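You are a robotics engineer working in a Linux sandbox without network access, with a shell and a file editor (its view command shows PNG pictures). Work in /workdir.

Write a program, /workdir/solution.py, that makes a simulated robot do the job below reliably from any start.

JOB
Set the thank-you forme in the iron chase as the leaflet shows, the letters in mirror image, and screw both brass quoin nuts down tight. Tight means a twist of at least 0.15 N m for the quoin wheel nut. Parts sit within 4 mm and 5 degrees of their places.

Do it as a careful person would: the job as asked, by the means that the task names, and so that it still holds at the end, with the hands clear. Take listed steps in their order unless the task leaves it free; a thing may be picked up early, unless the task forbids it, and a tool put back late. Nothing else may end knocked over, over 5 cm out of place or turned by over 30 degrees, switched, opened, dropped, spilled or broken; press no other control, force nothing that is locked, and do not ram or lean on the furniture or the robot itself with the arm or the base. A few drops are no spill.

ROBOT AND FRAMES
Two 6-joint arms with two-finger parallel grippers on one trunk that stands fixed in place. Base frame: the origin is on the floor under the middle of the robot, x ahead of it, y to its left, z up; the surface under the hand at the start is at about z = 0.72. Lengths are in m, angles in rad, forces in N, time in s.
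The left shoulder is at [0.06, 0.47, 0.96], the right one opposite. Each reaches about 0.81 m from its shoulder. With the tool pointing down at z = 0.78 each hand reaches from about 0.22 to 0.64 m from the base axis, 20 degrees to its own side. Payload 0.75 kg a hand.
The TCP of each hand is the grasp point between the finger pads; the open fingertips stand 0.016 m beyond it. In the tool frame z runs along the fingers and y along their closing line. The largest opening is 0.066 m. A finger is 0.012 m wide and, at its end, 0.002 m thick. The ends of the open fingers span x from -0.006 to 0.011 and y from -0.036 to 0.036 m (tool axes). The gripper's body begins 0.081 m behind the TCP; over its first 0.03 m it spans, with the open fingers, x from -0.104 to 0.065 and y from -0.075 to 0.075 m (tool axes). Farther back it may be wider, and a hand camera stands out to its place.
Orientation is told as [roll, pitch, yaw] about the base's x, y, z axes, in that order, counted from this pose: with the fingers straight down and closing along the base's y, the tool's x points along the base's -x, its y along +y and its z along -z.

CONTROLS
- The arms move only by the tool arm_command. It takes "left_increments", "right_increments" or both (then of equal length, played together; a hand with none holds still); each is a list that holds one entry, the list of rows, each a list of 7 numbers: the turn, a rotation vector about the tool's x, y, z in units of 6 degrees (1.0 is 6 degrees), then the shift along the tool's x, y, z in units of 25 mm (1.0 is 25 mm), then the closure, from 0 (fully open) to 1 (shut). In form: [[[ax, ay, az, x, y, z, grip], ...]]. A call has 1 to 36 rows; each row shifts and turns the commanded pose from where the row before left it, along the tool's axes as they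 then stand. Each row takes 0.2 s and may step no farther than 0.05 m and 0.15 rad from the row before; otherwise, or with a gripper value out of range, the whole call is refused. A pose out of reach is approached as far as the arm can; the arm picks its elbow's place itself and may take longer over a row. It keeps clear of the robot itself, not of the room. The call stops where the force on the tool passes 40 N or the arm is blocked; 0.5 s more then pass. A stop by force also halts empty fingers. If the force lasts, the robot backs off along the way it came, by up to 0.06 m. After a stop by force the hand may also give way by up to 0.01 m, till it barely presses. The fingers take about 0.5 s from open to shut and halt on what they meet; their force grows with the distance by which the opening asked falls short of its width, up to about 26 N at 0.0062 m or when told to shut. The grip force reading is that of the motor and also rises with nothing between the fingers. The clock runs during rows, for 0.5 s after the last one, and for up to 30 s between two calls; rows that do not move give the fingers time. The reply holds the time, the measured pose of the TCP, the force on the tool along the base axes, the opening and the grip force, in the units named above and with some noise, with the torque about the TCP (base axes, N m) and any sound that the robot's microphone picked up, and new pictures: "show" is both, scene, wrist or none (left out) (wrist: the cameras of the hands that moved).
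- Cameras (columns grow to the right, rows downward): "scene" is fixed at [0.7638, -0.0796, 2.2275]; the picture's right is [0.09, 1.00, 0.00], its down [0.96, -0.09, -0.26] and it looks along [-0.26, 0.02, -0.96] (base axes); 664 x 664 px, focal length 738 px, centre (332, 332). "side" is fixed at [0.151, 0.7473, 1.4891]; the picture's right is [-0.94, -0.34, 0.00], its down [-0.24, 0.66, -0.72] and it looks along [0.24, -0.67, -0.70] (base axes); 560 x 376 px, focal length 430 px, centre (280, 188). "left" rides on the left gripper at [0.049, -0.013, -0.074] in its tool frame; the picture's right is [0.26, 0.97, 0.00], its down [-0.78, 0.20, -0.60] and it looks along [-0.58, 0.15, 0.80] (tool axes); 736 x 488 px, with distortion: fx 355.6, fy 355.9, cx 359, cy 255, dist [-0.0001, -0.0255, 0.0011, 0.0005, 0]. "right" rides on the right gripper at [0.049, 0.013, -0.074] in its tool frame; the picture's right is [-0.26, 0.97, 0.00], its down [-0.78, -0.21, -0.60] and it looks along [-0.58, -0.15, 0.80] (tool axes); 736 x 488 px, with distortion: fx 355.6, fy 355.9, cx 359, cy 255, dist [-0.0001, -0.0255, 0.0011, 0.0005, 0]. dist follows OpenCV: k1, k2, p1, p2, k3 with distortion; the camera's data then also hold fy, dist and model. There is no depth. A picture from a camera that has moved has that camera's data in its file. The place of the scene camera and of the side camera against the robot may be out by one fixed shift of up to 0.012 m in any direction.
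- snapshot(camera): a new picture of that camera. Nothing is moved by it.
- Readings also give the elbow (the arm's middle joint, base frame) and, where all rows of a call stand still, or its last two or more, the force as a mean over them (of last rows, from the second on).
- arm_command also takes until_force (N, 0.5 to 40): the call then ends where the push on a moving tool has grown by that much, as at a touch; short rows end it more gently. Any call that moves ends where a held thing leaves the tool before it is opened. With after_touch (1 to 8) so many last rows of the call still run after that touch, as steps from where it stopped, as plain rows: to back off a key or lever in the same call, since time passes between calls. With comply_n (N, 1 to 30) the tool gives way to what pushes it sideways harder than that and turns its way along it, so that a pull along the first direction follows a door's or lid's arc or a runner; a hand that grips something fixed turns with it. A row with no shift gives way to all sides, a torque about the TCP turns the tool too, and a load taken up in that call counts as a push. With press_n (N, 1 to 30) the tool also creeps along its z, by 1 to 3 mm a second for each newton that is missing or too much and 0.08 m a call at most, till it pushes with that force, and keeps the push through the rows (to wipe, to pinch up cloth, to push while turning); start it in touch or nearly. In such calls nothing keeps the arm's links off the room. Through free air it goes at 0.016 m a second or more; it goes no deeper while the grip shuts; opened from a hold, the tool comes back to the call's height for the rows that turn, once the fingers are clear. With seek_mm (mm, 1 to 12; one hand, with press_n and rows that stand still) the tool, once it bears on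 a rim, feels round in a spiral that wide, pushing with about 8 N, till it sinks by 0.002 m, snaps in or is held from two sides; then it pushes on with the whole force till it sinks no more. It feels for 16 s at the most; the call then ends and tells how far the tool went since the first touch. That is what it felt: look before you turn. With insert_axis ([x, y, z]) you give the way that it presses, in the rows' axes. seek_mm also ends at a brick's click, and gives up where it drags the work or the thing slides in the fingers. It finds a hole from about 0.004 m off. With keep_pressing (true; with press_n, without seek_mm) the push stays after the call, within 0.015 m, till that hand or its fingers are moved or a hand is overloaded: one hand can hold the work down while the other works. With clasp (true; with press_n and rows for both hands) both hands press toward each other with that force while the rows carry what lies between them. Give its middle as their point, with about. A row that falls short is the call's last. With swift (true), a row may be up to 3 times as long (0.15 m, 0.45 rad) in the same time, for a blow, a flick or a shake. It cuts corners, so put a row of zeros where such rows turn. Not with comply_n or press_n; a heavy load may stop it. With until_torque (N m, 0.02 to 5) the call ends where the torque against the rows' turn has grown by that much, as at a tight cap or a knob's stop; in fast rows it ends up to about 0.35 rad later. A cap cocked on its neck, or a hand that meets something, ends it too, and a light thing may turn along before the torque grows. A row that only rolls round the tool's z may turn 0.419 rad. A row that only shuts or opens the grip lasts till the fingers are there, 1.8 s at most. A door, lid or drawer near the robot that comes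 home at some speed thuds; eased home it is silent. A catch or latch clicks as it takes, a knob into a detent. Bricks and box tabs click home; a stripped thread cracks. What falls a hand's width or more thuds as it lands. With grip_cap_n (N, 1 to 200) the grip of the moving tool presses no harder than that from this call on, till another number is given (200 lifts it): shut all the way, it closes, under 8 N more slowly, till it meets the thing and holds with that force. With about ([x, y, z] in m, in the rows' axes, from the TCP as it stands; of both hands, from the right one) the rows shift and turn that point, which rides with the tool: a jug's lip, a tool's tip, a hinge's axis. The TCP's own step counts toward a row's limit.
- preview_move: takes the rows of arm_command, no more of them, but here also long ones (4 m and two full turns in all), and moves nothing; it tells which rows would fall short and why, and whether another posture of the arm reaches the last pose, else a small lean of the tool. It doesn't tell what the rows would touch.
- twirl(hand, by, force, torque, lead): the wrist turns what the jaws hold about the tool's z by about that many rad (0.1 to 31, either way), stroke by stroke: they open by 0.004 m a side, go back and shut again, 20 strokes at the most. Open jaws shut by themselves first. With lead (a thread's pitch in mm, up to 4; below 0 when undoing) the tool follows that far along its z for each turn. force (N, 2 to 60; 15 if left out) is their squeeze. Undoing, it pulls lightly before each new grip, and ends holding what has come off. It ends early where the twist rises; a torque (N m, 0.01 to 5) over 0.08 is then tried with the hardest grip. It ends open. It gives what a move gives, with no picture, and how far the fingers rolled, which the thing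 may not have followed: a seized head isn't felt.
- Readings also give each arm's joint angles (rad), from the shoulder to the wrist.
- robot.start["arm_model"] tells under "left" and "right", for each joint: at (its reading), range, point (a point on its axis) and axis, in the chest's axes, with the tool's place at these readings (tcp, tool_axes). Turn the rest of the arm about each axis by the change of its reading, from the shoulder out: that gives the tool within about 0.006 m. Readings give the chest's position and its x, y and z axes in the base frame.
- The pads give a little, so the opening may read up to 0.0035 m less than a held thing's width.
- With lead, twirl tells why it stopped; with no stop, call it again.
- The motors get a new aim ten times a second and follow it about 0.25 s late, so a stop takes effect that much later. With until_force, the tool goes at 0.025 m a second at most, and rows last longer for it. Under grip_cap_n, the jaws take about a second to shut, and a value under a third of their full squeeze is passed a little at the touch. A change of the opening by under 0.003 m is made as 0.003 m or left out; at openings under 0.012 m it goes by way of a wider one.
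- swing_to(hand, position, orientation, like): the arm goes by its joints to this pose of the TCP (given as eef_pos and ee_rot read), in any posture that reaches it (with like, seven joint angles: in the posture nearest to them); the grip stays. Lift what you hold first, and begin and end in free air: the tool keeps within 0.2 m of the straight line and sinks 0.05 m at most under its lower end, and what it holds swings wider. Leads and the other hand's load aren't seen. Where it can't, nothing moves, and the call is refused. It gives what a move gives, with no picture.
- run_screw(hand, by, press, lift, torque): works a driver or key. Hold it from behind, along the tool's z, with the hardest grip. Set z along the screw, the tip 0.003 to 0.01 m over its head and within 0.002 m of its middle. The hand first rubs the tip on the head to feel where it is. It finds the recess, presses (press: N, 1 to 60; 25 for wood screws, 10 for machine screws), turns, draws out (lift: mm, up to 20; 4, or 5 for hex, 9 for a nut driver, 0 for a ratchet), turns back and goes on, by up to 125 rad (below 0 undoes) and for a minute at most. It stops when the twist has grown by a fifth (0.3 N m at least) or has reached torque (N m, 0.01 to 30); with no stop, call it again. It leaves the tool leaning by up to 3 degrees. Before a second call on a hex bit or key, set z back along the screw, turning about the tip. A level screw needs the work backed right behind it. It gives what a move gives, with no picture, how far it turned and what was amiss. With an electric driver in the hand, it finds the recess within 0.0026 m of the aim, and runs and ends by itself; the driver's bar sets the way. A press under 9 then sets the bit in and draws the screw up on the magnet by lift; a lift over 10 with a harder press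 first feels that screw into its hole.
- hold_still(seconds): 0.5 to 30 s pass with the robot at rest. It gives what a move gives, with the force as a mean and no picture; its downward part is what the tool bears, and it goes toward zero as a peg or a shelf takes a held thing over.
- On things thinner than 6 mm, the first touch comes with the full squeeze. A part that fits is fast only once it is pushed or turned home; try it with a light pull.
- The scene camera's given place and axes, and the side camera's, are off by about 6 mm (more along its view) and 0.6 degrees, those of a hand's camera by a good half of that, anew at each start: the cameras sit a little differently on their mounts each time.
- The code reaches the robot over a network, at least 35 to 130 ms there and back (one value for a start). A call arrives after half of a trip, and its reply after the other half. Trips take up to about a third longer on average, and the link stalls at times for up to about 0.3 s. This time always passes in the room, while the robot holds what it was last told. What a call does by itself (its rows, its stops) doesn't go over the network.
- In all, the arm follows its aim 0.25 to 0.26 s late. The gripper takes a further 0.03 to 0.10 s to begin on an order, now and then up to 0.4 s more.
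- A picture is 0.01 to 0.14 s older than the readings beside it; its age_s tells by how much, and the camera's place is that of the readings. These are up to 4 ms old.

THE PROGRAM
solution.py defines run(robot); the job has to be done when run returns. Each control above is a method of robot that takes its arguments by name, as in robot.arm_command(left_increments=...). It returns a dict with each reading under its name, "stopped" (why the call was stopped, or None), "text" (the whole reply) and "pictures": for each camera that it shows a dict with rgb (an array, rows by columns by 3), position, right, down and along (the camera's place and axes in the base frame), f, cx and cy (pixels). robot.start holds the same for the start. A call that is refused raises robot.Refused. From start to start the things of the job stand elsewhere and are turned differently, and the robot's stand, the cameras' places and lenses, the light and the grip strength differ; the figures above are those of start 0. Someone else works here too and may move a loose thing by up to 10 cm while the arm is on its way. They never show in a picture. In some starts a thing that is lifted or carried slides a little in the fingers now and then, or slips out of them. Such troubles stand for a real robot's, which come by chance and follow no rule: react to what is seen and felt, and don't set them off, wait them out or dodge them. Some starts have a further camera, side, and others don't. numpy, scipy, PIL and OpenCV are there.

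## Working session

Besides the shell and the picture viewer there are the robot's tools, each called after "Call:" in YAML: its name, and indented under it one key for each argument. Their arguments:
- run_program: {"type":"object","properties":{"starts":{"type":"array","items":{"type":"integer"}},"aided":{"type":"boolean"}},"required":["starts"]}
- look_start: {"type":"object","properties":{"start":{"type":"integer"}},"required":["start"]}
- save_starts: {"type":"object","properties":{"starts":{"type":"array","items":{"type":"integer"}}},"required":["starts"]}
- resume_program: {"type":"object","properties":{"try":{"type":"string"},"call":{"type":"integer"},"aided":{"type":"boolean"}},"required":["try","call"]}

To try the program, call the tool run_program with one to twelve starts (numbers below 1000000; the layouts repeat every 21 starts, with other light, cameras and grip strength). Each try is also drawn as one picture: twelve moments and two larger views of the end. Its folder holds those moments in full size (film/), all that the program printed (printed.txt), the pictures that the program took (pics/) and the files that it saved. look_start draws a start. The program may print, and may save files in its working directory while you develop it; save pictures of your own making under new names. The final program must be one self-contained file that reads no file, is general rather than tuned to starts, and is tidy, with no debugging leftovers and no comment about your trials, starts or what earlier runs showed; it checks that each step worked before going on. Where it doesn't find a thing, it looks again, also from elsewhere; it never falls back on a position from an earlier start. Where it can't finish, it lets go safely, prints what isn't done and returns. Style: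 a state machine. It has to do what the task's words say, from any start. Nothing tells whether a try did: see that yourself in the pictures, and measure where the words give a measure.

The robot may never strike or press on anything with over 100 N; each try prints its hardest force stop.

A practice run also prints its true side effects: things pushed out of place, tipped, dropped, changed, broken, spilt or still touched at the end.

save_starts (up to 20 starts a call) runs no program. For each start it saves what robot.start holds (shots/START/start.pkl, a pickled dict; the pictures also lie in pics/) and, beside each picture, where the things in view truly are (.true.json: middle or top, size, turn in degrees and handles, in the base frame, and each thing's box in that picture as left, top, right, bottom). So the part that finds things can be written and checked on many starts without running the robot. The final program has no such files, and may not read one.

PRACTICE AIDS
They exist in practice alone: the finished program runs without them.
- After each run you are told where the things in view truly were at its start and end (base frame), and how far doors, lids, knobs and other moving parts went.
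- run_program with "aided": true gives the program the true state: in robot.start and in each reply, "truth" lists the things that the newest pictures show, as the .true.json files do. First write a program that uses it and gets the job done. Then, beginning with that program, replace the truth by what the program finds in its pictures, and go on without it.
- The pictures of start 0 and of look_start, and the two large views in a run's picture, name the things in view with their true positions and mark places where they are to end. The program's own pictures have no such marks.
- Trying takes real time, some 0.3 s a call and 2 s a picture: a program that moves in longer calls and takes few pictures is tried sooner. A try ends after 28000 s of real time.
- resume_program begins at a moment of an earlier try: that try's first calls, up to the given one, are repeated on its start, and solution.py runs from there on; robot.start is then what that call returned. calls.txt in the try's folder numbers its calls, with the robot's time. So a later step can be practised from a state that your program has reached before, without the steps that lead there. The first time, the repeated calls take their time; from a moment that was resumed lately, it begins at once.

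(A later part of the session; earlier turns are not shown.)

```bash
cd /workdir/src; cat 40_arm.py
```

```text
# -------------------------------------------------------------------- arms

CAMERA_MOUNTS = {"left": twist([49.22, -12.87, -73.51, -0.5439, -0.4184, 1.2644]),
                 "right": twist([49.21, 12.86, -74.18, -0.4482, -0.5825, 1.7592])}
# By how much each joint trails its aim: a fixed part, and a part for each unit of weight on it.
JOINT_SAG = np.array([[0.0, -5.4, 0.0, 0.0, 0.0, 0.0], [0.0, 6.3, 8.0, 26.0, 26.0, 0.0]]) / 1000
JOINT_FRICTION = np.array([[2.2, 1.1, 2.0, 2.5, 3.5, 2.8], [0.0, 5.7, 6.0, 0.0, 0.0, 0.0]]) / 1000
ROW_TURN, ROW_SHIFT, ROWS_PER_CALL = np.radians(6), 25.0, 36
JOINT_MARGIN = 0.035
HOVER = 40.0


def finger_section(back):
    """A finger's cross section this far behind its end: x from and to, y from and to beyond half the opening."""
    return -1.7 - 0.36 * back, 8.1 + 0.2 * back, 0.0, 2.3 + 0.43 * back


def both_fingers(points, opening):
    points = np.asarray(points) + [0, opening / 2, 0]
    return [points, points * [1, -1, 1]]


def finger_outline(opening):
    """The edges of both fingers that a hand's camera sees against the table."""
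    lines = [((6.6, 0, 16.25), (-0.2, 0, 16.25), (0, -1, 1), 5), ((-2.7, 0.28, 13.44), (-22.9, 5.85, -42.8), (0, -1, 0), 14),
             ((8.5, 3.18, 14.07), (16.1, 19.44, -23.6), (0, 1, 1), 12)]
    points = np.concatenate([np.linspace(start, end, count) for start, end, _, count in lines])
    along = np.concatenate([np.tile(np.subtract(end, start), (count, 1)) for start, end, _, count in lines])
    outward = np.concatenate([np.tile(way, (count, 1)) for _, _, way, count in lines])
    return Outline(np.concatenate(both_fingers(points, opening)), np.concatenate(both_fingers(along, 0)) / 10,
                   np.concatenate(both_fingers(outward, 0)), np.tile(BRIGHT, (2 * len(points), 1)),
                   np.zeros(2 * len(points), bool))


def finger_hulls(opening):
    taper = [(8.1, 0, 16.3), (-1.7, 0, 16.3), (8.1, 2.3, 16.3), (-1.7, 2.3, 16.3), (-30.4, 7.9, -64), (-30.4, 30, -64),
             (24.3, 7.9, -64), (21.1, 30, -48)]
    knuckle = [(24 * np.cos(a), y, 24 * np.sin(a) - 62) for a in np.linspace(0, 2, 8) for y in (6, 27)]
    return both_fingers(taper, opening) + both_fingers(knuckle, opening)


def finger_points(opening, backs=(0, 2, 4, 6.5, 9, 12, 15, 18, 22, 27, 35, 45)):
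    """Points on both fingers, in the tool's frame."""
    points = []
    for back in backs:
        x0, x1, y0, y1 = finger_section(back)
        points += [(x, y, TIP[2] - back) for x in np.linspace(x0, x1, 4) for y in (y0, y1)]
        points += [(x, y1 / 2, TIP[2] - back) for x in (x0, x1)]
    return np.concatenate(both_fingers(points, opening))


BODY_POINTS = np.concatenate([Box(shift(0, 0, -111), (76, 150, 30)).surface(30),
                              Box(shift(-66, 0, -121), (84, 56, 40)).surface(30),
                              Box(shift(49, 0, -100), (44, 70, 32)).surface(35),
                              Box(shift(0, 0, -60), (60, 120, 22)).surface(30),
                              Box(shift(0, 0, -220), (90, 90, 100)).surface(50)])


def eased(start, end, speed):
    """Steps from 0 to 1 for a move between two poses at about speed mm a row, slow at both ends."""
    change = untwist(inverse(start) @ end)
    count = int(max(length(change[:3]) / speed, length(change[3:]) / 0.11)) + 2
    steps = np.arange(1, count + 1) / count
    return steps - 0.5 * np.sin(2 * np.pi * steps) / (2 * np.pi)


def weight_on(joints):
    """How hard the arm's own weight bears on each joint."""
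    def height(q):
        elbow = (UPPER_ARM[1] * np.cos(q[..., 1]) - UPPER_ARM[0] * np.sin(q[..., 1])) / FOREARM
        return 2 * elbow + np.cos(q[..., 1] + q[..., 2]) + 0.3 * forward("left", q)[..., 2, 2]

    return (height(joints[..., None, :] + 1e-4 * np.eye(6)) - height(joints)[..., None]) / 1e-4


class Setback(Exception):
    """A step did not work out."""


class Arm:
    """One arm. Its poses are true ones: the readings, corrected by what its camera has shown.

    The errors hold in every posture; the drift is what is left of them just where the arm is.
    """

    def __init__(self, robot, side):
        self.robot, self.side = robot, side
        self.errors, self.drift = np.zeros(8), np.eye(4)
        self.mount = CAMERA_MOUNTS[side]
        self.trim = np.zeros((2, 6))
        self.read(robot.start)
        self.aim, self.asked_opening = self.reading, self.opening
        self.blank = None
        self.load, self.in_hand = None, None
        self.parked = False

    def read(self, reply):
        self.reply = reply
        rotation = Rotation.from_euler("xyz", reply[self.side + "_ee_rot"]).as_matrix() @ DOWN[:3, :3]
        self.reading = frame(rotation, np.array(reply[self.side + "_eef_pos"]) * 1000)
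        self.joints = backward(self.side, self.reading)
        self.opening = reply[self.side + "_grip_width"] * 1000
        self.torque = -np.dot(reply[self.side + "_ft_torque"], self.reading[:3, 2])

    @property
    def pose(self):
        return self.drift @ forward(self.side, self.joints + self.errors[:6])

    def joints_for(self, poses):
        return backward(self.side, inverse(self.drift) @ poses) - self.errors[:6]

    def camera(self, joints, errors):
        """The camera's pose for errors in the six joints and in its own tilt about the fingertips."""
        tilt = shift(*TIP) @ turn(0, errors[..., 6]) @ turn(1, errors[..., 7]) @ shift(*-TIP)
        return forward(self.side, joints + errors[..., :6]) @ tilt @ self.mount

    def slack(self, poses):
        return slack_of(self.joints_for(poses))

    def strain(self, poses, margin=JOINT_MARGIN):
        """What it costs to work in these poses: more where the arm is stretched and unsteady, endless out of reach."""
        joints = self.joints_for(poses)
        able = slack_of(joints) > margin
        able[able] = self.slack(raised(poses[able], HOVER)) > margin
        return np.where(able, 12 * np.maximum(0, 0.9 - joints[..., 2]) ** 2, np.inf)

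    def lead(self, joints, ways):
        """How far the aims must lie beyond these joint angles, for joints that go up (1), down (-1) or stay (0)."""
        weight = weight_on(joints)
        return (JOINT_SAG[0] + JOINT_SAG[1] * weight + ways * (JOINT_FRICTION[0] + JOINT_FRICTION[1] * np.abs(weight))
                + self.trim.mean(0) + ways * (self.trim[1] - self.trim[0]) / 2)

    def anchor(self):
        """Makes the pose that the rows count from a known one."""
        aim = forward(self.side, self.joints + self.lead(self.joints, 0))
        with suppress(self.robot.Refused):
            self.read(self.robot.swing_to(hand=self.side, position=(origin(aim) / 1000).tolist(),
                                          orientation=Rotation.from_matrix((aim @ DOWN)[:3, :3]).as_euler("xyz").tolist(),
                                          like=list(self.reply[self.side + "_joint angles"])))
            self.aim = aim

    def send(self, aims, **options):
        """Plays joint aims, one row each, with more rows wherever a step would be too long."""
        rows, last = [], backward(self.side, self.aim)
        for aim in np.clip(aims, JOINT_LOW + 0.002, JOINT_HIGH - 0.002):
            way = forward(self.side, np.linspace(last, aim, 5))
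            steps = 4 * np.array([untwist(step) for step in inverse(way[:-1]) @ way[1:]])
            count = int(max(length(steps[:, :3]).max() / 45, length(steps[:, 3:]).max() / 0.14)) + 1
            for pose in forward(self.side, np.linspace(last, aim, count + 1)[1:]):
                step = untwist(inverse(self.aim) @ pose)
                rows.append([*(step[3:] / ROW_TURN).tolist(), *(step[:3] / ROW_SHIFT).tolist(),
                             float(np.clip(1 - self.asked_opening / FULL_OPENING, 0, 1))])
                self.aim = pose
            last = aim
        for first in range(0, len(rows), ROWS_PER_CALL):
            self.read(self.robot.arm_command(**{self.side + "_increments": [rows[first:first + ROWS_PER_CALL]]}, **options))
            if self.reply["stopped"]:
                self.aim = self.reading
                raise Setback(self.reply["stopped"])

    def stay(self, rows=1, **options):
        self.send(np.tile(backward(self.side, self.aim), (rows, 1)), **options)

    def follow(self, poses, free=True, rest=0, **options):
        """Runs along the poses, each joint's aim leading by its friction. Moves through free air trim that lead."""
        path = np.vstack([self.joints, self.joints_for(poses)])
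        pace = np.diff(path, axis=0) * min(len(poses), 8)
        ways = np.sign(pace) * (np.abs(pace) > 0.0012)
        aims = np.vstack([path[0] + self.lead(path[0], ways[0]), path[1:] + self.lead(path[1:], ways)])
        self.send(np.vstack([aims] + [aims[-1]] * rest), **options)
        if free:
            left = np.clip(path[-1] - self.joints, -0.006, 0.006)
            self.trim = np.clip(self.trim + 0.3 * left * [ways[-1] < 0, ways[-1] > 0], -0.012, 0.012)

    def glide(self, end, speed=10, **options):
        self.follow(straight(self.pose, end, eased(self.pose, end, speed)), **options)

    def miss(self, target):
        """How far the fingertips are from a pose, with its turn counted at 100 mm."""
        return max(length(tip_of(self.pose) - tip_of(target)), 100 * length(untwist(inverse(self.pose) @ target)[3:]))

    def settle(self, target, within, tries=3):
        for _ in range(tries):
            if self.miss(target) > within:
                self.follow(target[None])

    def height_over(self, target):
        return tip_of(self.pose)[2] - tip_of(target)[2]

    def descend(self, target):
        """Goes down to a pose, with a second push if need be, and says whether it got there."""
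        self.glide(target, 4, free=False)
        if self.height_over(target) > 2:
            self.follow(raised(target, -1.5)[None], free=False)
        return self.height_over(target) < 3

    def peck(self, target, rise, landed, tries=5):
        """Comes down onto a pose, rising in between, until the fingertips' miss passes as landed."""
        aim = target
        for attempt in range(tries):
            if attempt:
                self.glide(raised(aim, rise), 5)
                self.settle(raised(aim, rise), 1.5, 2)
            self.glide(aim, 4, free=False)
            miss = tip_of(self.pose) - tip_of(target)
            if landed(miss):
                return True
            aim = shift(*-0.5 * miss[:2], 0) @ aim
        return False

    def wring(self, poses, torque, piece):
        """Turns along the poses, a piece at a time, and says whether so much twist stopped it. Slipping fingers give up."""
        for first in range(1, len(poses), piece):
            try:
                self.follow(poses[first:first + piece], free=False, until_torque=torque)
            except Setback as stop:
                if not any(word in str(stop) for word in ("torque", "twist", "asked")):
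                    raise
                return True
            if length(tip_of(self.pose) - tip_of(poses[first:first + piece][-1])) > 4:
                break
        return False

    def grip(self, opening):
        self.asked_opening = opening
        self.stay(3)

    def picture(self):
        self.stay(show="wrist")
        return self.reply["pictures"][self.side]

    def view_of(self, picture):
        view = View(picture, self.drift @ self.camera(self.joints, self.errors))
        view.arm, view.joints = self, self.joints
        for hull in finger_hulls(self.opening):
            view.hide(moved(self.pose, hull), 4)
        return view

    def look(self):
        return self.view_of(self.picture())

    def find_mount(self, picture):
        """Finds the camera's place on the hand from a picture of the open fingers."""
        nominal = CAMERA_MOUNTS[self.side]
        outline = finger_outline(self.opening).placed(inverse(nominal))
        found = fit_pose([View(picture, np.eye(4))], lambda eye: outline, np.eye(4),
                         [3, 3, 3, 0.003, 0.003, 0.003], (40, 30, 20, 12, 8, 5, 3, 3))
        if found.share > 0.75:
            self.mount = nominal @ inverse(found.pose)
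        self.blank = self.view_of(picture)
        self.blank.pose = self.mount
        return found.share > 0.75
```

```bash
cd /workdir/src; cat 50_chase.py 60_parts.py 62_tracking.py 65_leaflet.py
```

```text
# --------------------------------------------------------------- the chase

TABLE = 720.0
BED = 726.0
WALL = 14.0
INSIDE = (177.6, 204.2)
OUTSIDE = (209.6, 236.2)
PLATE = (226.0, 272.6)
FRAME_RIMS = rim(rectangle(*INSIDE)[::-1], WALL, 4, BRIGHT) + rim(rectangle(*OUTSIDE), WALL, 4, BRIGHT)
FRAME_BAND = rim(rectangle(*(np.add(INSIDE, OUTSIDE) / 2)), WALL, 10, BRIGHT)
STUDS = ((-75.1, 13.3), (0.0, -88.2))
STUD = (8.0, 8.0, 22.7)


def chase_shape(eye):
    """The chase's dark frame where it stands out against what lies behind it."""
    return FRAME_RIMS[~FRAME_RIMS.faces(eye)]


def frame_scores(view, poses):
    """How much the view looks like a dark frame at each of these poses, from 0 to 1."""
    samples = [view.project(moved(poses, FRAME_BAND.points + aside * FRAME_BAND.outward)) for aside in (0, 14, -22)]
    dark, outer, inner = (np.log(view.sample(view.rgb, pixels) @ BRIGHT + 8) for pixels in samples)
    free = np.prod([view.sample(view.free, pixels) for pixels in samples], 0)
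    return (np.clip(np.minimum(outer, inner) - dark, -0.1, 0.3) * free).mean(1) / 0.3


def find_chase(view):
    """The chase's rough pose from a view of the whole table, and how sure that is."""
    x, y = grid(500 + span(220, 5), span(300, 5))
    found = [(level(x, y, BED, yaw), frame_scores(view, level(x, y, BED, yaw))) for yaw in span(0.3, 0.06)]
    poses, scores = max(found, key=lambda pair: pair[1].max())
    return poses[scores.argmax()], scores.max()


class Calibration:
    """Finds the chase's pose and the arms' joint offsets from the hands' views of the chase."""
    CHASE_SPREAD = [25, 25, 0.02]
    ERROR_SPREAD = [0.016, 0.007, 0.007, 0.05, 0.05, 0.05, 0.004, 0.004]

    def __init__(self, rough):
        self.rough = rough
        self.spread = np.array(self.CHASE_SPREAD + 2 * self.ERROR_SPREAD)
        self.values = np.zeros(len(self.spread))
        self.views = []

    def chase_at(self, values):
        return self.rough @ level(values[..., 0], values[..., 1], 0, values[..., 2])

    @staticmethod
    def columns(arm):
        return slice(3, 11) if arm.side == "left" else slice(11, 19)

    def seen_at(self, view, values):
        """Where the chase would show in a view that was taken with other offsets."""
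        camera = view.arm.camera(view.joints, values[..., self.columns(view.arm)])
        return view.pose @ inverse(camera) @ self.chase_at(values)

    def square_up(self, views):
        """Offsets for which the straight edges round the chase run along its sides."""
        planes = []
        for view in views:
            ends = view.segments()
            near = np.abs(moved(inverse(self.rough), view.on_level(ends.mean(1), BED))[:, :2]) < np.add(OUTSIDE, 90) / 2
            rays = view.rays(ends[near.all(1)])
            planes.append(np.cross(rays[:, 0], rays[:, 1]))

        def misses(change):
            sides = [(inverse(view.pose) @ self.seen_at(view, self.values + change * self.spread))[:3, :2] for view in views]
            return np.concatenate([np.abs(plane @ side).min(1) / 0.002 for plane, side in zip(planes, sides)] + [change])

        change = np.zeros(len(self.values))
        for scale in (10, 4, 1.5):
            change = least_squares(misses, change, loss="cauchy", f_scale=scale, max_nfev=15).x
        return self.values + change * self.spread

    def slide(self, views, values):
        """The chase shifted to where the views show its frame best."""
        trials = np.tile(values, (31 * 31, 1))
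        trials[:, :2] = np.stack(grid(span(45, 3), span(45, 3)), -1)
        return trials[sum(frame_scores(view, self.seen_at(view, trials)) for view in views).argmax()]

    def refine(self, views, values):
        return fit(views, chase_shape, lambda trial: [self.seen_at(view, trial) for view in views],
                   self.spread, (16, 12, 9, 7, 5, 4, 4), values)

    def first_fit(self, views):
        """The best fit to these views alone, begun from several places."""
        guess, best = self.slide(views, self.square_up(views)), None
        for offset in sorted(itertools.product((0, -6, 6), repeat=2), key=length):
            found = self.refine(views, guess + np.r_[offset, np.zeros(len(guess) - 2)])
            best = found if best is None or found.share > best.share else best
            if best.share > 0.92:
                break
        return best

    def merged(self, views, values):
        """Values that come nearest to these for the new views and to the present ones for the earlier views."""
        wanted = ([(view, inverse(self.seen_at(view, values))) for view in views]
                  + [(view, inverse(self.seen_at(view, self.values))) for view in self.views])

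        def misses(scaled):
            return np.concatenate([untwist(back @ self.seen_at(view, scaled * self.spread)) * [2, 2, 2, 200, 200, 200]
                                   for view, back in wanted] + [scaled])

        return least_squares(misses, values / self.spread, max_nfev=15).x * self.spread

    def add(self, views):
        """Takes in one arm's views and says whether they agree with the chase's shape."""
        found = self.first_fit(views)
        if found.share < 0.8 or found.matched < 30 * len(views):
            return False
        self.values = self.refine(self.views + views, self.merged(views, found.values)).values
        self.views += views
        for view in self.views:
            view.arm.errors = self.values[self.columns(view.arm)]
        return True
# --------------------------------------------------------------- the parts

def mirrored(half):
    return np.r_[half, np.multiply(half, [-1, 1])[::-1]]


def half_turned(half):
    return np.r_[half, np.negative(half)]


def quartered(quarter):
    return mirrored(np.r_[quarter, np.multiply(quarter, [1, -1])[::-1]])


# For each block its width, then its face's outline and holes as seen from above: (right, up), clockwise.
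GLYPHS = {
    "T": (25, mirrored([(10.5, 18.7), (10.5, 12.3), (3.2, 12.3), (3.2, -18.7)])),
    "H": (30, quartered([(6.6, 3.2), (6.6, 18.7), (12.9, 18.7)])),
    "A": (32, mirrored([(3.5, 18.6), (14.1, -18.6), (7.3, -18.6), (4.7, -10.3)]), mirrored([(0, 6.5), (3.1, -4.9)])),
    "N": (30, half_turned([(-13.2, 18.5), (-7, 18.5), (-7, -6.6), (6.4, 18.5), (13.2, 18.5)])),
    "K": (27, [(-11.5, 18.6), (-4.8, 18.6), (5.3, 3), (5.3, 18.6), (11.5, 18.6), (11.5, -18.6), (5.3, -18.6), (5.3, -3), (1.9, -3),
               (-4.8, -18.6), (-11.5, -18.6), (-2.3, 3.5)]),
    "Y": (28, mirrored([(0, 6.3), (5.2, 18.7), (12.1, 18.7), (3.2, -2.8), (3.2, -18.7)])),
    "O": (31, quartered([(0, 18.6), (6.9, 16.8), (12.3, 11.2), (14, 0)]),
          quartered([(0, 12.3), (3.7, 11.2), (6.8, 8.1), (7.5, 0)])),
    "U": (29, mirrored([(0, -12.2), (3.3, -11.3), (5.5, -8.8), (6.3, -5.7), (6.3, 18.7), (12.6, 18.7), (12.6, -6.3), (10.8, -12.3),
                        (6.4, -16.8), (0, -18.6)])),
    "heart": (28, mirrored([(0, 7), (2.7, 9.2), (5.8, 10), (9.4, 9), (11.7, 6.1), (12.1, 2.7), (11, -0.1),
                            (0, -12.9)])),
    "E": (24, [(-10, 18.5), (10, 18.5), (10, -18.5), (-10, -18.5), (-10, -12.2), (3.7, -12.2), (3.7, -3.1), (-8, -3.1),
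               (-8, 3.1), (3.7, 3.1), (3.7, 12.2), (-10, 12.2)]),
    "L": (23, [(3.1, 18.6), (9.2, 18.6), (9.2, -18.6), (-9.2, -18.6), (-9.2, -12.5), (3.1, -12.5)]),
}
STENCIL_STEP = 0.5
QUOIN_HOLE = 9.4
QUOIN_ENDS = np.array([[88.0, 0, 0], [-88.0, 0, 0]])
NUT_HOLE = 8.4


def stencil_of(*layers):
    """A picture (rows along x) of polygons, each painted with its value over the ones before."""
    half = int(max(length(np.array(polygon)).max() for polygon, _ in layers) / STENCIL_STEP) + 4
    image = np.zeros((2 * half + 1, 2 * half + 1), np.float32)
    for polygon, value in layers:
        cv2.fillPoly(image, [np.round((polygon[:, ::-1] / STENCIL_STEP + half) * 16).astype(np.int32)], value, shift=4)
    return image


class Kind:
    """A kind of part: its size and edges, and a stencil that is 1 where it has its tint and -1 where it has not.

    A tint is the logarithm of red over green and of green over blue, less the table's; without one, dark counts.
    """

    def __init__(self, name, size, period, rims, tint, stencil, stencil_z, body=()):
        self.name, self.size, self.period, self.rims, self.body = name, size, period, rims, list(body)
        self.tint, self.stencil, self.stencil_z = tint, stencil, stencil_z
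        stride = max(2, len(stencil) // 60)
        inner = np.abs(cv2.blur(stencil, (3, 3))) > 0.99
        rows, columns = (axis * stride for axis in np.nonzero(inner[::stride, ::stride]))
        self.spots = np.c_[(np.c_[rows, columns] - len(stencil) // 2) * STENCIL_STEP, np.full(len(rows), stencil_z)]
        self.tinted = stencil[rows, columns] > 0

    def shape(self, eye, whole=False):
        """The edges that show from the eye; whole, also those that need a bare background."""
        outlines = [outline.silhouette(eye, depth) for outline, depth in self.rims + self.body * whole]
        return sum(outlines[1:], outlines[0])

    def kernel(self, yaw, step):
        """The stencil, turned and coarsened, with weights that sum to 1 on the tint and to -1 off it."""
        middle, half = len(self.stencil) // 2, int(len(self.stencil) * STENCIL_STEP / step / 2) + 1
        warp = cv2.getRotationMatrix2D((middle, middle), np.degrees(yaw), STENCIL_STEP / step) + [0, 0, half - middle]
        kernel = cv2.warpAffine(cv2.blur(self.stencil, (3, 3)), warp, (2 * half + 1, 2 * half + 1))
        on, off = np.maximum(kernel, 0), np.maximum(-kernel, 0)
        return on / on.sum() - off / off.sum()


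def block_kind(name, width, face, *holes):
    face, *holes = (np.array(polygon, float)[::-1, ::-1] * [1, -1] for polygon in (face, *holes))
    rims = [(rim(polygon, 23, 2, GREEN), 3) for polygon in [face] + [hole[::-1] for hole in holes]]
    stencil = stencil_of((rectangle(42, width), 1), (face, -1), *((hole, 1) for hole in holes))
    return Kind(name, (42, width, 23), np.pi if name in "HNO" else 2 * np.pi, rims, (0.235, 0.39), stencil, 22,
                [(rim(rectangle(42, width), 20, 2, -YELLOW), 20)])


def bar_kind(name, long, wide, tint, contrast):
    stencil = stencil_of((rectangle(long + 24, wide + 24), -1), (rectangle(long + 8, wide + 8), 0),
                         (rectangle(long, wide), 1))
    return Kind(name, (long, wide, 14), np.pi, [(rim(rectangle(long, wide), 14, 3, -contrast), 14)], tint, stencil, 7)


BLOCKS = {name: block_kind(name, *glyph) for name, glyph in GLYPHS.items()}
WIDE = bar_kind("wide furniture", 144, 27, (0.145, 0.27), YELLOW)
NARROW = bar_kind("narrow furniture", 150, 16, (0.23, 0.14), RED)
REGLET = bar_kind("reglet", 144, 12, (0.8, 0.05), RED)
QUOIN = Kind("quoin", (176, 26, 14), np.pi,
             [(rim(rectangle(176, 26), 14, 3, BRIGHT, True), 0), (rim(circle(QUOIN_HOLE, 24), 14, 2, BRIGHT), 0)], None,
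             stencil_of((circle(24, 16), -1), (circle(13, 16), 0), (circle(8, 16), 1)), 14)
NUT = Kind("nut", (24, 24, 8), 0,
           [(rim(circle(23.6, 32), 8, 3, -YELLOW), 8), (rim(circle(NUT_HOLE, 16), 8, 2, YELLOW), 0)], (0.18, 0.6),
           stencil_of((circle(44, 16), -1), (circle(32, 16), 0), (circle(23, 16), 1), (circle(11, 16), -1)), 7)
KINDS = [*BLOCKS.values(), WIDE, NARROW, REGLET, QUOIN, NUT]


@dataclass(eq=False)
class Thing:
    kind: Kind
    pose: np.ndarray
    score: float = 0.0

    @property
    def box(self):
        return Box(self.pose, self.kind.size)

    def overlaps(self, other):
        """Whether the two cannot both be where they are taken to be."""
        def reaches(one, two):
            spine = np.outer(np.linspace(-0.5, 0.5, 21), [one.kind.size[0] - one.kind.size[1], 0, 0]) + [0, 0, 4]
            return two.box.distance(moved(one.pose, spine)).min() < one.kind.size[1] / 4
        return reaches(self, other) or reaches(other, self)


class Spotter:
    """Finds the parts that lie on the table or on the chase's bed in one view."""
    STEP = 2.0

    def __init__(self, view, blockers, bed):
        self.view, self.blockers, self.bed = view, blockers, bed
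        x, y = np.meshgrid(np.arange(150, 820, 4 * self.STEP), np.arange(-760, 720, 4 * self.STEP), indexing="ij")
        points = np.stack([x, y, np.full_like(x, TABLE + 14)], -1)
        clear = self.clear(points.reshape(-1, 3)).reshape(x.shape)
        middle = clear & (np.abs(y) < 490)
        self.table = np.median(np.log(view.colours(points[middle if middle.sum() > 40 else y == 0]) + 10), 0)
        left, top, wide, high = cv2.boundingRect(clear.astype(np.uint8))
        steps = np.moveaxis(np.mgrid[:4 * high + 1, :4 * wide + 1, :1], 0, -1)[:, :, 0]
        self.points = points[top, left] * [1, 1, 0] + self.STEP * steps
        self.open = self.clear(self.points.reshape(-1, 3) + [0, 0, TABLE + 14]).reshape(steps.shape[:2])
        self.maps = {}

    def clear(self, points):
        """Whether these points are in view, near enough and seen steeply enough."""
        way = self.view.eye - points
        return self.view.sees(points, self.blockers) & (length(way) < 450) & (way[:, 2] > 0.65 * length(way))

    def shades(self, points):
        """The tints (as complex numbers) and the lightness at these points."""
        red, green, blue = np.moveaxis(np.log(self.view.colours(points) + 10) - self.table, -1, 0)
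        return red - green + 1j * (green - blue), green

    def tone(self, kind, points):
        """How far the colours at these points have the kind's tint, from 0 to 1; on a block, 0 is ink."""
        tints, lightness = self.shades(points)
        dark = np.clip(-lightness / 0.8, 0, 1)
        if kind.tint is None:
            return dark
        ratio = tints / complex(*kind.tint)
        tinted = np.minimum(np.abs(ratio), 1) * np.exp(-(np.angle(ratio) / 0.4) ** 2)
        return 0.5 + (tinted - dark * (1 - tinted) ** 0.5) / 2 if kind.name in BLOCKS else tinted

    def candidates(self, kind):
        """Rough poses at which the kind's stencil fits."""
        if kind.tint not in self.maps:
            tone = self.tone(kind, self.points + [0, 0, TABLE + kind.stencil_z])
            unknown = 0.5 if kind.name in BLOCKS else 0.2
            self.maps[kind.tint] = np.where(self.open, tone, unknown).astype(np.float32)
        tone = self.maps[kind.tint]
        if (tone > 0.7).sum() < 4:
            return []
        yaws = [0.0] if kind in (QUOIN, NUT) else np.arange(0, kind.period - 0.01, np.pi / min(kind.size[0] // 2.3, 45))
        scores = np.array([cv2.filter2D(tone, -1, kind.kernel(yaw, self.STEP)) for yaw in yaws])
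        best = scores.max(0)
        peaks = np.argwhere((best == ndimage.maximum_filter(best, 13)) & (best > 0.35))
        return [Thing(kind, level(*self.points[i, j, :2], TABLE, yaws[scores[:, i, j].argmax()]), best[i, j])
                for i, j in peaks]

    def on_bare_table(self, thing):
        ring = moved(thing.pose, rim(rectangle(*np.add(thing.kind.size[:2], 16)), 0, 4, BRIGHT).points)
        tints, lightness = self.shades(ring[self.view.sees(ring, self.blockers + [thing.box])])
        return ((np.abs(tints) < 0.17) & (lightness > -0.9)).sum() / max(len(tints), 1)

    def check(self, rough):
        """The thing with its edges fitted and a score from 0 to 1 for how well it matches."""
        kind, pose = rough.kind, rough.pose
        if self.bed.distance(origin(pose)[None])[0] < 1:
            pose = raised(pose, BED - origin(pose)[2])
        if kind is QUOIN:
            poses = pose @ turn(2, span(np.pi / 2, 0.015))
            pose = poses[edge_scores(self.view, kind.rims[0][0], poses, 1.5).argmax()]
        spread = [3 if kind is QUOIN else kind.size[0] / 12, 3, 0, 0, 0, 0.08 if kind.period else 0]
        found = fit_pose([self.view], kind.shape, pose, spread, (7, 5, 4), self.blockers)
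        thing, spots = Thing(kind, found.pose), moved(found.pose, kind.spots)
        clear, tone = self.clear(spots), self.tone(kind, spots)
        on, off = clear & kind.tinted, clear & ~kind.tinted
        in_view = self.clear(moved(found.pose, kind.rims[0][0].points)).mean()
        if min(in_view, on.sum() / kind.tinted.sum()) > (0.55 if kind.size[0] > 100 else 0.85) and off.any():
            thing.score = ((tone[on].mean() - tone[off].mean()) * found.share * (0.6 + 0.4 * in_view)
                           * min(1, self.on_bare_table(thing) / 0.7))
        return thing

    def misses(self, thing):
        """Whether the thing's place is in full view and the thing is not there."""
        return self.clear(thing.box.surface(15)).all() and self.check(thing).score < 0.1

    def things(self, least=0.35):
        rough = [thing for kind in KINDS for thing in self.candidates(kind)]
        rough = [thing for thing in rough if not any(
            other.kind.tint == thing.kind.tint and other.score > thing.score + 0.12
            and length(origin(other.pose - thing.pose)) < 25 for other in rough)]
        kept = []
        for thing in sorted(map(self.check, rough), key=lambda thing: -thing.score):
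            if thing.score > least and not any(thing.overlaps(other) for other in kept):
                kept.append(thing)
        return kept
def find_near(view, thing, reach, blockers):
    """Fits a thing that lies within reach of its last known pose."""
    kind = thing.kind
    outline = visible_outline(view, kind.shape, thing.pose, blockers)
    swing = reach / kind.size[0] * 1.5 * bool(kind.period)
    x, y, yaw = grid(span(reach, 1.2), span(reach, 1.2), span(swing, 2.5 / kind.size[0]))
    poses = thing.pose @ level(x, y, 0, yaw)
    scores = -0.002 * (np.hypot(x, y) + np.abs(yaw) * kind.size[0] / 2)
    if len(outline.points):
        scores += edge_scores(view, outline, poses, 1.0)
    spread = [2, 2, 0.2, 0, 0, 3 / kind.size[0] * bool(kind.period)]
    return fit_pose([view], kind.shape, poses[scores.argmax()], spread, (7, 5, 4), blockers)


def find_in_hand(view, arm):
    """Fits the load: where it was, unless it fits better after a slide or a swing between the fingers."""
    tip, held = arm.pose @ shift(*TIP), shift(*-TIP) @ arm.in_hand
    near, far = (fit([view], lambda eye: arm.load.kind.shape(eye, whole=True), lambda values: [tip @ twist(values) @ held],
                     np.array([2, 0.7, 1.2, 0.015, 0.04, 0.02]), reaches) for reaches in ((5, 4, 4), (22, 15, 10, 7, 5, 4)))
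    return far if far.matched > 1.15 * near.matched else near


def centred(in_hand, grip):
    """A part's pose in the hand once the fingers have shut on it, which takes up any error across them."""
    error = untwist(in_hand @ grip)
    return twist(error * [1, 0, 1, 0, 1, 0]) @ inverse(grip)


def find_on_stud(view, seat):
    """Fits a nut that is somewhere on the stud over this seat."""
    return max((fit_pose([view], NUT.shape, raised(seat, height), [0.6, 0.6, 2, 0, 0, 0], (8, 5, 4))
                for height in (0, 3, 6, 9)), key=lambda found: found.matched)
# ------------------------------------------------------------- the leaflet

LEAFLET = (305.0, 420.0)
LEAFLET_LEAN = np.radians(30)
LEAFLET_FACE = turn(1, LEAFLET_LEAN - np.pi / 2)
TILTED_PANEL = np.array([(48, 42), (-36, 54), (-48, -45), (38, -66)])
PANELS = [TILTED_PANEL + middle for middle in ((202, 140), (198, 5), (198, -130), (57, 140), (74, 4))]
PANELS.append(rectangle(105, 122) + (72, -137))
LEAFLET_PRINT = sum((rim(panel, 0, 20, BRIGHT) for panel in PANELS[1:]), rim(PANELS[0], 0, 20, BRIGHT)).placed(LEAFLET_FACE)


def find_leaflet(view):
    """The pose of the middle of the leaflet's foot, by its six dark pictures, and how sure that is."""
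    def best(poses, aside):
        scores = edge_scores(view, LEAFLET_PRINT, poses, aside)
        return poses[scores.argmax()], scores.max()

    x, y = grid(700 + span(168, 12), span(480, 12))
    pose, _ = max((best(level(x, y, TABLE, yaw), 10) for yaw in span(0.56, 0.07)), key=lambda pair: pair[1])
    x, y, yaw = grid(span(14, 2), span(14, 2), span(0.07, 0.01))
    return best(pose @ level(x, y, 0, yaw), 4)


def leaflet_box(foot, width=LEAFLET[1] + 30):
    """The room that the leaflet and its stand take, with some to spare."""
    return Box(foot @ turn(1, LEAFLET_LEAN) @ shift(94, 0, -10), (200, width, LEAFLET[0] + 30))
```

```bash
cd /workdir/src; cat 70_room.py 75_forme.py 80_plans.py 85_survey.py
```

```text
# ------------------------------------------------- the room and ways through it

TABLE_TOP = Box(shift(500, 0, TABLE - 50), (2000, 2000, 50))
STAND = [Box(shift(-20, 0, TABLE), (400, 1400, 82))] + [Box(shift(x, y, TABLE), (150, 150, 300))
                                                       for x, y, _ in SHOULDERS.values()]


def clearance(points, boxes, most=40.0):
    """The least distance of each set of points (last but one axis) from the boxes, up to most."""
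    least = np.full(points.shape[:-2], float(most))
    middles = (points.min(-2) + points.max(-2)) / 2
    radii = length(points.max(-2) - middles)
    for box in boxes:
        near = box.distance(middles.reshape(-1, 3)).reshape(radii.shape) - radii < least
        if near.any():
            least[near] = np.minimum(least[near], box.distance(points[near]).min(-1))
    return least


class Room:
    """What is known to stand on the table."""

    def __init__(self):
        self.chase = None
        self.leaflet = leaflet_box(shift(560, 0, TABLE), 1600)
        self.loose = []
        self.placed = {}
        self.taken = []

    def walls(self):
        thick = (OUTSIDE[0] - INSIDE[0]) / 2
        x, y = (np.array(INSIDE) + thick) / 2
        return ([Box(self.chase @ shift(side * x, 0, 0), (thick, OUTSIDE[1], WALL)) for side in (1, -1)]
                + [Box(self.chase @ shift(0, side * y, 0), (OUTSIDE[0], thick, WALL)) for side in (1, -1)])

    def studs(self):
        return [Box(self.chase @ shift(*stud, 0), STUD) for stud in STUDS]

    def bed(self):
        return Box(raised(self.chase, TABLE - BED), (*PLATE, BED - TABLE))

    def boxes(self, *left_out):
        return [thing.box for thing in self.loose + list(self.placed.values()) if thing not in left_out]

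    def obstacles(self, *left_out):
        return STAND + [self.leaflet] + ([] if self.chase is None else self.walls() + self.studs()) + self.boxes(*left_out)

    def forget(self, thing):
        self.loose = [other for other in self.loose if other is not thing]
        self.placed = {slot: other for slot, other in self.placed.items() if other is not thing}

    def spot(self, view):
        """Brings the loose things up to date with a view; gives its spotter and what it found."""
        spotter = Spotter(view, self.obstacles(*self.loose), self.bed())
        found = [new for new in spotter.things() if not any(
            old.kind is not new.kind and old.score > new.score + 0.1 and old.overlaps(new) for old in self.loose)]
        self.loose = found + [old for old in self.loose
                              if not any(old.overlaps(new) for new in found) and not spotter.misses(old)]
        return spotter, found

    def route(self, arm, end):
        """The lowest clear way to a pose: up, across and down."""
        points = np.concatenate([finger_points(max(arm.opening, arm.asked_opening), (0, 15, 35)), BODY_POINTS])
        if arm.load:
            points = np.concatenate([points, Box(arm.in_hand, arm.load.kind.size).surface(12)])
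        boxes = self.obstacles(arm.load) + [TABLE_TOP]
        start, best = arm.pose, None
        heights = tip_of(start)[2], tip_of(end)[2]
        detours = sorted(itertools.product(range(0, 260, 12), (0, -50, 50, -120)), key=lambda way: way[0] + abs(way[1]) / 3)
        for rise, bulge in detours:
            first, last = (raised(pose, max(0, min(heights) + rise - z)) for pose, z in zip((start, end), heights))
            across = sweep(arm.side, first, last, np.linspace(0, 1, 40), bulge)
            if arm.slack(across)[1:-1].min() < min(0.01, arm.slack(start)):
                continue
            wanted = np.minimum(10, 3 + 0.25 * np.minimum(*(length(origin(across - pose)) for pose in (start, end))))
            spare = (clearance(moved(across, points), boxes, 12) - wanted).min()
            if best is None or spare > best[0] + 0.5:
                best = spare, first, last, bulge
            if spare >= 0:
                break
        if best is None:
            raise Setback("no way to the pose")
        _, first, last, bulge = best
        legs = [sweep(arm.side, first, last, eased(first, last, 22 if arm.load else 30), bulge)]
        if origin(first - start)[2] > 1:
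            legs.insert(0, straight(start, first, eased(start, first, 20)))
        if origin(last - end)[2] > 1:
            legs.append(straight(last, end, eased(last, end, 20)))
        return np.concatenate(legs)

    def viewpoint(self, arm, sights, distance, facing=None, slant=0.0):
        """A pose from which the arm's camera has these points in clear view, from about that slant.

        Facing tells how far the hand is turned from pointing away from its shoulder; left out, it turns little.
        """
        target = sights.mean(0)
        away = np.arctan2(*(target - SHOULDERS[arm.side])[1::-1])
        turns = span(2.4, 0.3) if facing is None else facing + span(0.25, 0.25)
        yaw, lean, roll, far = grid(away + turns, span(0.9, 0.1), span(0.6, 0.15), [1.0, 1.2, 1.5])
        poses = hand_pose(0, 0, 0, yaw, lean, roll)
        camera = poses @ arm.mount
        ray = camera[:, :3, :3] @ [0, -0.34, 0.94]
        poses[:, :3, 3] += target - ray * (distance * far)[:, None] - origin(camera)
        cost = (np.arccos(-ray[:, 2]) - slant) ** 2 + 0.3 * roll ** 2 + 0.5 * (far - 1)
        cost += 0.02 * wrap(yaw - heading(arm.pose)) ** 2 * (facing is None)
        poses, cost = (values[arm.slack(poses) > 0.08] for values in (poses, cost))
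        cost += 1 - arm.blank.sees(moved(inverse(poses), sights)).mean(1)
        points = np.concatenate([finger_points(FULL_OPENING, (0, 35)), BODY_POINTS])
        for pose in poses[np.argsort(cost)[:300]]:
            placed = moved(pose, points)
            if placed[:, 2].min() > TABLE + 45 and clearance(placed[None], self.obstacles())[0] > 18:
                return pose
        return None
# --------------------------------------------------------------- the forme

@dataclass(eq=False)
class Slot:
    """A part's place in the chase's frame, with the forme pushed into the far left corner, and the gap it may keep."""
    kind: Kind
    pose: np.ndarray
    play: float = 1.5
    setbacks: int = 0


def forme():
    """The slots in the leaflet's order."""
    far, left = np.array(INSIDE) / 2
    side_x, x = far - NARROW.size[0] / 2, far
    slots = [Slot(NARROW, shift(side_x, left - NARROW.size[1] / 2, 0))]
    rows = [[WIDE], [BLOCKS[name] for name in "KNAHT"], [REGLET], [BLOCKS[name] for name in ("heart", *"UOY", "heart")],
            [WIDE]]
    for row in rows:
        y = left - NARROW.size[1]
        for kind in row:
            upright = kind.name in BLOCKS
            deep, wide = kind.size[:2] if upright else kind.size[1::-1]
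            slots.append(Slot(kind, level(x - deep / 2, y - wide / 2, 0, 0 if upright else np.pi / 2)))
            y -= wide
        x -= deep
    slots.append(Slot(NARROW, shift(side_x, y - NARROW.size[1] / 2, 0)))
    for slot in (slots[0], slots[-2], slots[-1]):
        slot.play = 0.7
    slots += [Slot(QUOIN, level(*stud, 0, yaw)) for stud, yaw in zip(STUDS, (np.pi / 2, 0))]
    return slots + [Slot(NUT, shift(*stud, WALL)) for stud in STUDS]
# ---------------------------------------------------------------- planning

RELEASE = 3.5
APPROACH = 12.0
LOW_FINGERS = (0, 3, 6, 9, 13, 17, 22)
GAPS = np.array([3, 5, 7, 9, 12, 16, 21, 27, 36, 48, 62, 80.0])
PUSH_ROOM = 16.5
STAGING_COST = 5.0
BETWEEN_ARMS = (280, 0)
NUT_START = 1.0
NUT_OPENING = 35.0


@dataclass
class Grips:
    """Poses of the hand in a part's frame, with the width between the fingers and a cost for each."""
    poses: np.ndarray
    widths: np.ndarray
    costs: np.ndarray

    def __getitem__(self, keep):
        return Grips(self.poses[keep], self.widths[keep], self.costs[keep])

    def clearance(self, parts, extra, boxes):
        """How far the hand, so much wider open, stays from the boxes with each grip on a part at its pose."""
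        hands, least = parts @ self.poses, np.zeros(len(self.poses))
        for width in np.unique(self.widths):
            these = self.widths == width
            least[these] = clearance(moved(hands[these], finger_points(width + extra, LOW_FINGERS)), boxes, 6)
        return np.minimum(least, clearance(moved(hands, BODY_POINTS), boxes + [TABLE_TOP], 14) - 8)


def grips_for(kind):
    long, wide, _ = kind.size
    if kind is NUT:
        offsets, heights, yaws = [0], [1.5], np.arange(12) * np.pi / 6
    elif kind is QUOIN:
        offsets, heights, yaws = [0], [6.5], [0, np.pi]
    elif kind.name in BLOCKS:
        offsets, heights, yaws = [0], [8, 12], np.arange(4) * np.pi / 2
    else:
        offsets, heights, yaws = np.array([-1, -0.8, -0.4, 0, 0.4, 0.8, 1]) * (long / 2 - 8), [5, 7], [0, np.pi]
    offset, height, yaw, lean = grid(offsets, heights, yaws, span(0.66, 0.11))
    ahead = 4 * np.tan(lean)
    lowest = np.maximum(height, (heights[0] if kind is QUOIN else 1.5) + 5 * np.abs(np.sin(lean)))
    poses = hand_pose(offset + ahead * np.cos(yaw), ahead * np.sin(yaw), lowest, yaw, lean)
    costs = 10 * lean ** 2 + (offset / 38) ** 2 + 0.3 * (height - heights[0]) + (0.3 + 8 * lean ** 2) * (lean < 0)
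    return Grips(poses, np.where(np.abs(np.sin(yaw)) > 0.9, long, wide), costs)


def twins(thing):
    """The poses in which the thing looks as it does."""
    return [thing.pose, thing.pose @ turn(2, np.pi)] if thing.kind.period == np.pi else [thing.pose]


def set_downs(room, slot, thing):
    """Where a part may be let go on its way into a slot, with a cost for each pose.

    Type and furniture go down a little way off, to leave room for the fingers, and are pushed home afterwards.
    """
    goal = room.chase @ slot.pose
    if slot.kind is QUOIN:
        return raised(goal, np.array([8.5, 9.8, 11.0])), np.array([0, 1.5, 4.0])
    if slot.kind is NUT:
        return goal @ shift(0, 0, 5) @ turn(2, np.arange(18) * np.pi / 9), np.zeros(18)
    x, y, yaw = grid(GAPS, GAPS, span(0.06 if slot.kind.size[0] > 100 else 0, 0.03))
    poses = shift(-x, -y, 0) @ slot.pose @ turn(2, yaw)
    points = moved(poses, Box(np.eye(4), slot.kind.size).surface(4))
    low, high = points.min(1)[:, :2], moved(slot.pose, Box(np.eye(4), slot.kind.size).surface(50)).max(0)[:2]
    usable = (low + np.array(INSIDE) / 2 > PUSH_ROOM - 100 * np.abs(yaw)[:, None]).all(1)
    for stud in STUDS:
        passing = moved(shift(-x, -y, 0) @ slot.pose, Box(np.eye(4), slot.kind.size).surface(50)).min(1)[:, :2]
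        usable &= ~((passing < np.add(stud, 5)) & (high > np.subtract(stud, 5))).all(1)
    spare = clearance(moved(room.chase, points), room.obstacles(thing), 5)
    usable &= spare > 1.8
    costs = 0.08 * (x + y) + 0.0007 * (x ** 2 + y ** 2) + 10 * np.abs(yaw) + 0.6 * np.maximum(0, 3.5 - spare) ** 2
    return (room.chase @ poses)[usable], costs[usable]


def placing_costs(room, arms, slot, thing, grips, margin=JOINT_MARGIN):
    """The set-downs, and what it costs each arm (first axis) to reach each (second) with each grip (third)."""
    poses, costs = set_downs(room, slot, thing)
    turns = turn(2, -np.linspace(0, NUT_START, 6 if slot.kind is NUT else 1))
    strains = np.max([[arm.strain((poses @ turned)[:, None] @ grips.poses, margin) for arm in arms] for turned in turns], 0)
    total, others = np.full(strains.shape, np.inf), room.obstacles(thing)
    for index in np.argsort(costs):
        worth = (costs[index] + strains[:, index] < total.min(1)).any(0)
        if worth.any():
            spare = grips[worth].clearance(poses[index], RELEASE, others)
            cost = np.where(spare > 0.2, costs[index] + 0.4 * np.maximum(0, 2.5 - spare) ** 2, np.inf)
            total[:, index, worth] = cost + strains[:, index, worth]
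    return poses, total


def staging_spots(room, thing, period):
    """Free poses on the table between the arms, turned by up to period, with a cost for each."""
    x, y, yaw = grid(np.arange(215, 440, 16), span(280, 20), np.arange(0, max(period, 0.1) - 0.01, np.pi / 8))
    poses = level(x, y, TABLE, yaw)
    boxes = room.obstacles(thing) + room.taken + [room.bed()]
    spare = clearance(moved(poses, Box(np.eye(4), thing.kind.size).surface(12)), boxes, 35)
    return poses[spare > 12], ((35 - spare) / 15)[spare > 12] ** 2


@dataclass
class Transfer:
    """One arm's pick of a thing at a pose, and where it is taken: to a set-down, or to a staging spot for another pick.

    A thing that is too far off for the grip is taken with the hand rocked over, which tips it into the fingers.
    """
    arm: Arm
    pose: np.ndarray
    rock: np.ndarray
    grip: np.ndarray
    width: float
    target: np.ndarray
    staged: bool


def plan_transfer(room, arms, slot, thing):
    grips, others = grips_for(thing.kind), room.obstacles(thing)
    poses, placing = placing_costs(room, arms, slot, thing, grips)
    spots, spot_costs = staging_spots(room, thing, thing.kind.period)
    onward = 60 + length(origin(spots)[:, :2] - BETWEEN_ARMS) / 20
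    at_spots = [arm.strain(spots[:, None] @ grips.poses) for arm in arms]
    for strains, costs in zip(at_spots, placing.min(1, initial=np.inf) + grips.costs):
        onward = np.minimum(onward, (strains + costs).min(1))
    best = np.inf, None
    for angle, pose, (index, arm) in itertools.product((0, 0.1, -0.1, 0.2, -0.2, 0.3, -0.3), twins(thing), enumerate(arms)):
        rock = shift(0, 0, thing.kind.size[1] * abs(angle) / 4) @ turn(0, angle)
        picking = grips.costs + arm.strain(pose @ rock @ grips.poses) + 20 * abs(angle)
        if picking.min() >= best[0]:
            continue
        spare = grips.clearance(pose @ rock, APPROACH, others)
        picking = np.where(spare > 0.5, picking + 0.1 * (6 - spare) ** 2, np.inf)
        ways = [(spots, at_spots[index] + (spot_costs + onward + STAGING_COST)[:, None] + picking, True),
                (poses, placing[index] + picking, False)]
        for targets, costs, staged in ways[:1 if angle else 2]:
            for target, grip in zip(*np.unravel_index(np.argsort(costs, axis=None)[:40], costs.shape)):
                if costs[target, grip] < best[0] and (
                        not staged or grips[[grip]].clearance(targets[target], APPROACH, others)[0] > 2):
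                    best = costs[target, grip], Transfer(arm, pose, rock, grips.poses[grip], grips.widths[grip],
                                                         targets[target], staged)
    if best[1] is None:
        raise Setback("no way to take it")
    return best[1]


def plan_delivery(room, slot, plan, lay_aside):
    """The plan, fitted to the grip that the hand really has. Where that won't do, the load goes to a staging spot."""
    arm, thing = plan.arm, plan.arm.load
    grip = inverse(arm.in_hand)
    if not (plan.staged or lay_aside):
        held = Grips(grip[None], np.array([plan.width]), np.zeros(1))
        poses, costs = placing_costs(room, [arm], slot, thing, held, JOINT_MARGIN / 3)
        if costs.min(initial=np.inf) < np.inf:
            return replace(plan, target=poses[costs.argmin()])
    spots, costs = staging_spots(room, thing, 2 * np.pi)
    if plan.staged:
        costs += length(origin(spots - plan.target)) + 50 * np.abs(wrap(heading(spots) - heading(plan.target)))
    costs += length(origin(spots)[:, :2] - BETWEEN_ARMS) / 50 + arm.strain(spots @ grip, JOINT_MARGIN / 3)
    costs[clearance(moved(spots @ grip, BODY_POINTS), room.obstacles(thing), 10) < 8] = np.inf
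    if costs.min(initial=np.inf) == np.inf:
        raise Setback("no room to lay it down")
    return replace(plan, target=spots[costs.argmin()], staged=True)


@dataclass
class Push:
    arm: Arm
    opening: float
    start: np.ndarray
    end: np.ndarray
    outcome: np.ndarray


def gaps_to(chase, thing, goal):
    """How far the thing's corners, at most, are short of their places along the chase's two axes."""
    corners = Box(np.eye(4), thing.kind.size).surface(500)
    pose = min(twins(thing), key=lambda twin: abs(wrap(heading(twin) - heading(goal))))
    return ((moved(goal, corners) - moved(pose, corners)) @ chase[:3, :2]).max(0)


def plan_push(room, arms, thing, goal, axis, beyond):
    """A stroke of the fingertips that drives a thing along an axis of the chase, towards its goal and so far beyond."""
    way = room.chase @ turn(2, axis * np.pi / 2)
    corners, home = (moved(inverse(way) @ pose, Box(np.eye(4), thing.kind.size).surface(50)) for pose in (thing.pose, goal))
    face, middle, top = corners[:, 0].min(), corners[:, 1].mean(), min(thing.kind.size[2], 20)
    breadth, best = np.ptp(home[:, 1]), (np.inf, None)
    for opening in [0] + [opening for opening in (16, 56) if opening < breadth - 22]:
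        spin, lean, roll, low, run_up, aside = grid(np.arange(0, 4, 2 if opening else 1) * np.pi / 2, span(0.72, 0.12),
                                                    span(0.6, 0.1), [4, 7.5], [5, 2.5], span(20 * (opening > 30), 20))
        hands = turn(0, roll) @ turn(1, -lean) @ turn(2, spin) @ DOWN @ shift(*-TIP)
        points = moved(hands, finger_points(opening, np.arange(0, 26, 1.5)))
        rise = low - points[..., 2].min(1)
        ahead = np.where(points[..., 2] + rise[:, None] < top, points[..., 0], -99)
        front = ahead.max(1)
        touching = ahead > front[:, None] - 0.6
        sides = [end_of(np.where(touching, points[..., 1], np.nan), axis=1) for end_of in (np.nanmin, np.nanmax)]
        spread = np.minimum(sides[1] - sides[0], breadth)
        overhang = front - points[:, ahead.shape[1] // 2 * np.array([[0], [1]]) + np.arange(10), 0].max((1, 2))
        stop = np.minimum(home[:, 0].min(), face + 14 + 2 * spread)
        start, arrive = (way @ shift(x - front, middle + aside - (sides[0] + sides[1]) / 2, rise) @ hands
                         for x in (face - run_up, stop))
        end = way @ shift(beyond * (stop == home[:, 0].min()), 0, 0) @ inverse(way) @ arrive
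        costs = (5 * (lean ** 2 + roll ** 2) + 6 * (overhang / (top - low)) ** 2 - np.sqrt(spread) / 2 + 0.2 * low
                 - 0.5 * run_up + 0.05 * np.abs(aside) + np.where((opening > 0) & (spread < opening), np.inf, 0))
        fingers, others = finger_points(opening, LOW_FINGERS), room.obstacles(thing)
        for arm in arms:
            strained = costs + (arm.strain(start) + arm.strain(end)) / 2
            usable = strained < best[0]
            if not usable.any():
                continue
            first, last = start[usable], arrive[usable]
            spare = np.minimum.reduce([clearance(moved(first, fingers), others, 5)] + [
                clearance(moved(hand, fingers), others, 3) + 2.5 for hand in ((first + last) / 2, last)] + [
                clearance(moved(hand, BODY_POINTS), others + [TABLE_TOP], 14) - 8 for hand in (first, last)])
            total = np.where(spare > 0.8, strained[usable] + 0.25 * np.maximum(0, 3.5 - spare) ** 2, np.inf)
            total += 1.5 * arm.parked + 0.1 * wrap(heading(first) - heading(arm.pose)) ** 2
            if total.min() < best[0]:
                pick = total.argmin()
                outcome = shift(*way[:3, 0] * (stop[usable][pick] - corners[:, 0].min())) @ thing.pose
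                best = total[pick], Push(arm, opening, first[pick], end[usable][pick], outcome)
    return best[1]


def plan_stroke(room, arms, nut, seat):
    """An arm and its poses along a long clockwise turn about a nut's stud, leaning as little as need be."""
    yaws, options = -np.arange(0, 4 * np.pi, 0.13), []
    fingers, others = finger_points(NUT_OPENING, LOW_FINGERS), room.obstacles(nut)
    for arm, lean in itertools.product(arms, np.arange(0, 0.75, 0.05)):
        hands = seat @ turn(2, yaws) @ hand_pose(4 * np.tan(lean), 0, 2.5 + 5 * np.sin(lean), 0, lean)
        strains = arm.strain(hands)
        usable = ((strains < 1.2) & (clearance(moved(hands, fingers), others, 3) > 1.5)
                  & (clearance(moved(hands, BODY_POINTS), others + [TABLE_TOP], 10) > 8))
        usable[1:] &= np.abs(np.diff(arm.joints_for(hands), axis=0)).max(1) < 0.3
        runs, count = ndimage.label(usable)
        if count:
            run = np.flatnonzero(runs == np.bincount(runs)[1:].argmax() + 1)
            run = run[max(0, len(run) // 2 - 15):][:30]
            options.append((15 / len(run) + 4 * lean + strains[run].mean() / 2, arm, hands[run]))
    if not options:
        raise Setback("no way to turn the nut")
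    return min(options, key=lambda option: option[0])[1:]
# ---------------------------------------------------------- searching the table

class Coverage:
    """The spots on the table that the arms can reach, and which of them a search has yet to see."""
    DISTANCES = (290, 215, 250)
    FACINGS = (0.0, 1.2, -1.2)
    SLIVER = 11

    def __init__(self, near, left_out):
        x, y = grid(np.arange(235, 800, 30), span(690, 30))
        spots = np.c_[x, y, np.full_like(y, TABLE + 14)]
        reach = np.min([length((spots - shoulder)[:, :2]) for shoulder in SHOULDERS.values()], 0)
        self.spots = spots[(reach < 730) & (clearance(spots[:, None], left_out) > 30)]
        self.neighbours = length(self.spots[:, None] - self.spots) < 125
        self.unseen = np.ones(len(self.spots), bool)
        self.near, self.round = near, 0

    def next_spots(self, side):
        """A patch of unseen spots: a large one, near the place of interest and on this arm's side of the table."""
        gains = self.gains()
        costs = (length(self.spots - self.near) / 120 - np.sqrt(gains) / 2 + 10 * (gains < self.SLIVER)
                 + 3 * (self.spots[:, 1] * SHOULDERS[side][1] < 0))
        first = np.where(self.unseen, costs, np.inf).argmin()
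        best = np.where(self.neighbours[first], gains - length(self.spots - self.spots[first]) / 30, -np.inf).argmax()
        patch = self.spots[self.neighbours[best] & self.unseen]
        self.unseen &= length(self.spots - self.spots[first]) > 35
        return patch

    def tick_off(self, spotter):
        around = [spotter.clear(self.spots + offset) for offset in np.c_[circle(44, 4), np.zeros(4)]]
        self.unseen &= ~np.all(around, 0)

    def gains(self):
        """How many unseen spots lie round each spot."""
        return (self.neighbours & self.unseen).sum(1)

    def roughly_done(self):
        return not (self.gains()[self.unseen] >= self.SLIVER).any()

    def next_round(self):
        self.unseen[:] = True
        self.round += 1
        return self.round < len(self.DISTANCES)
```

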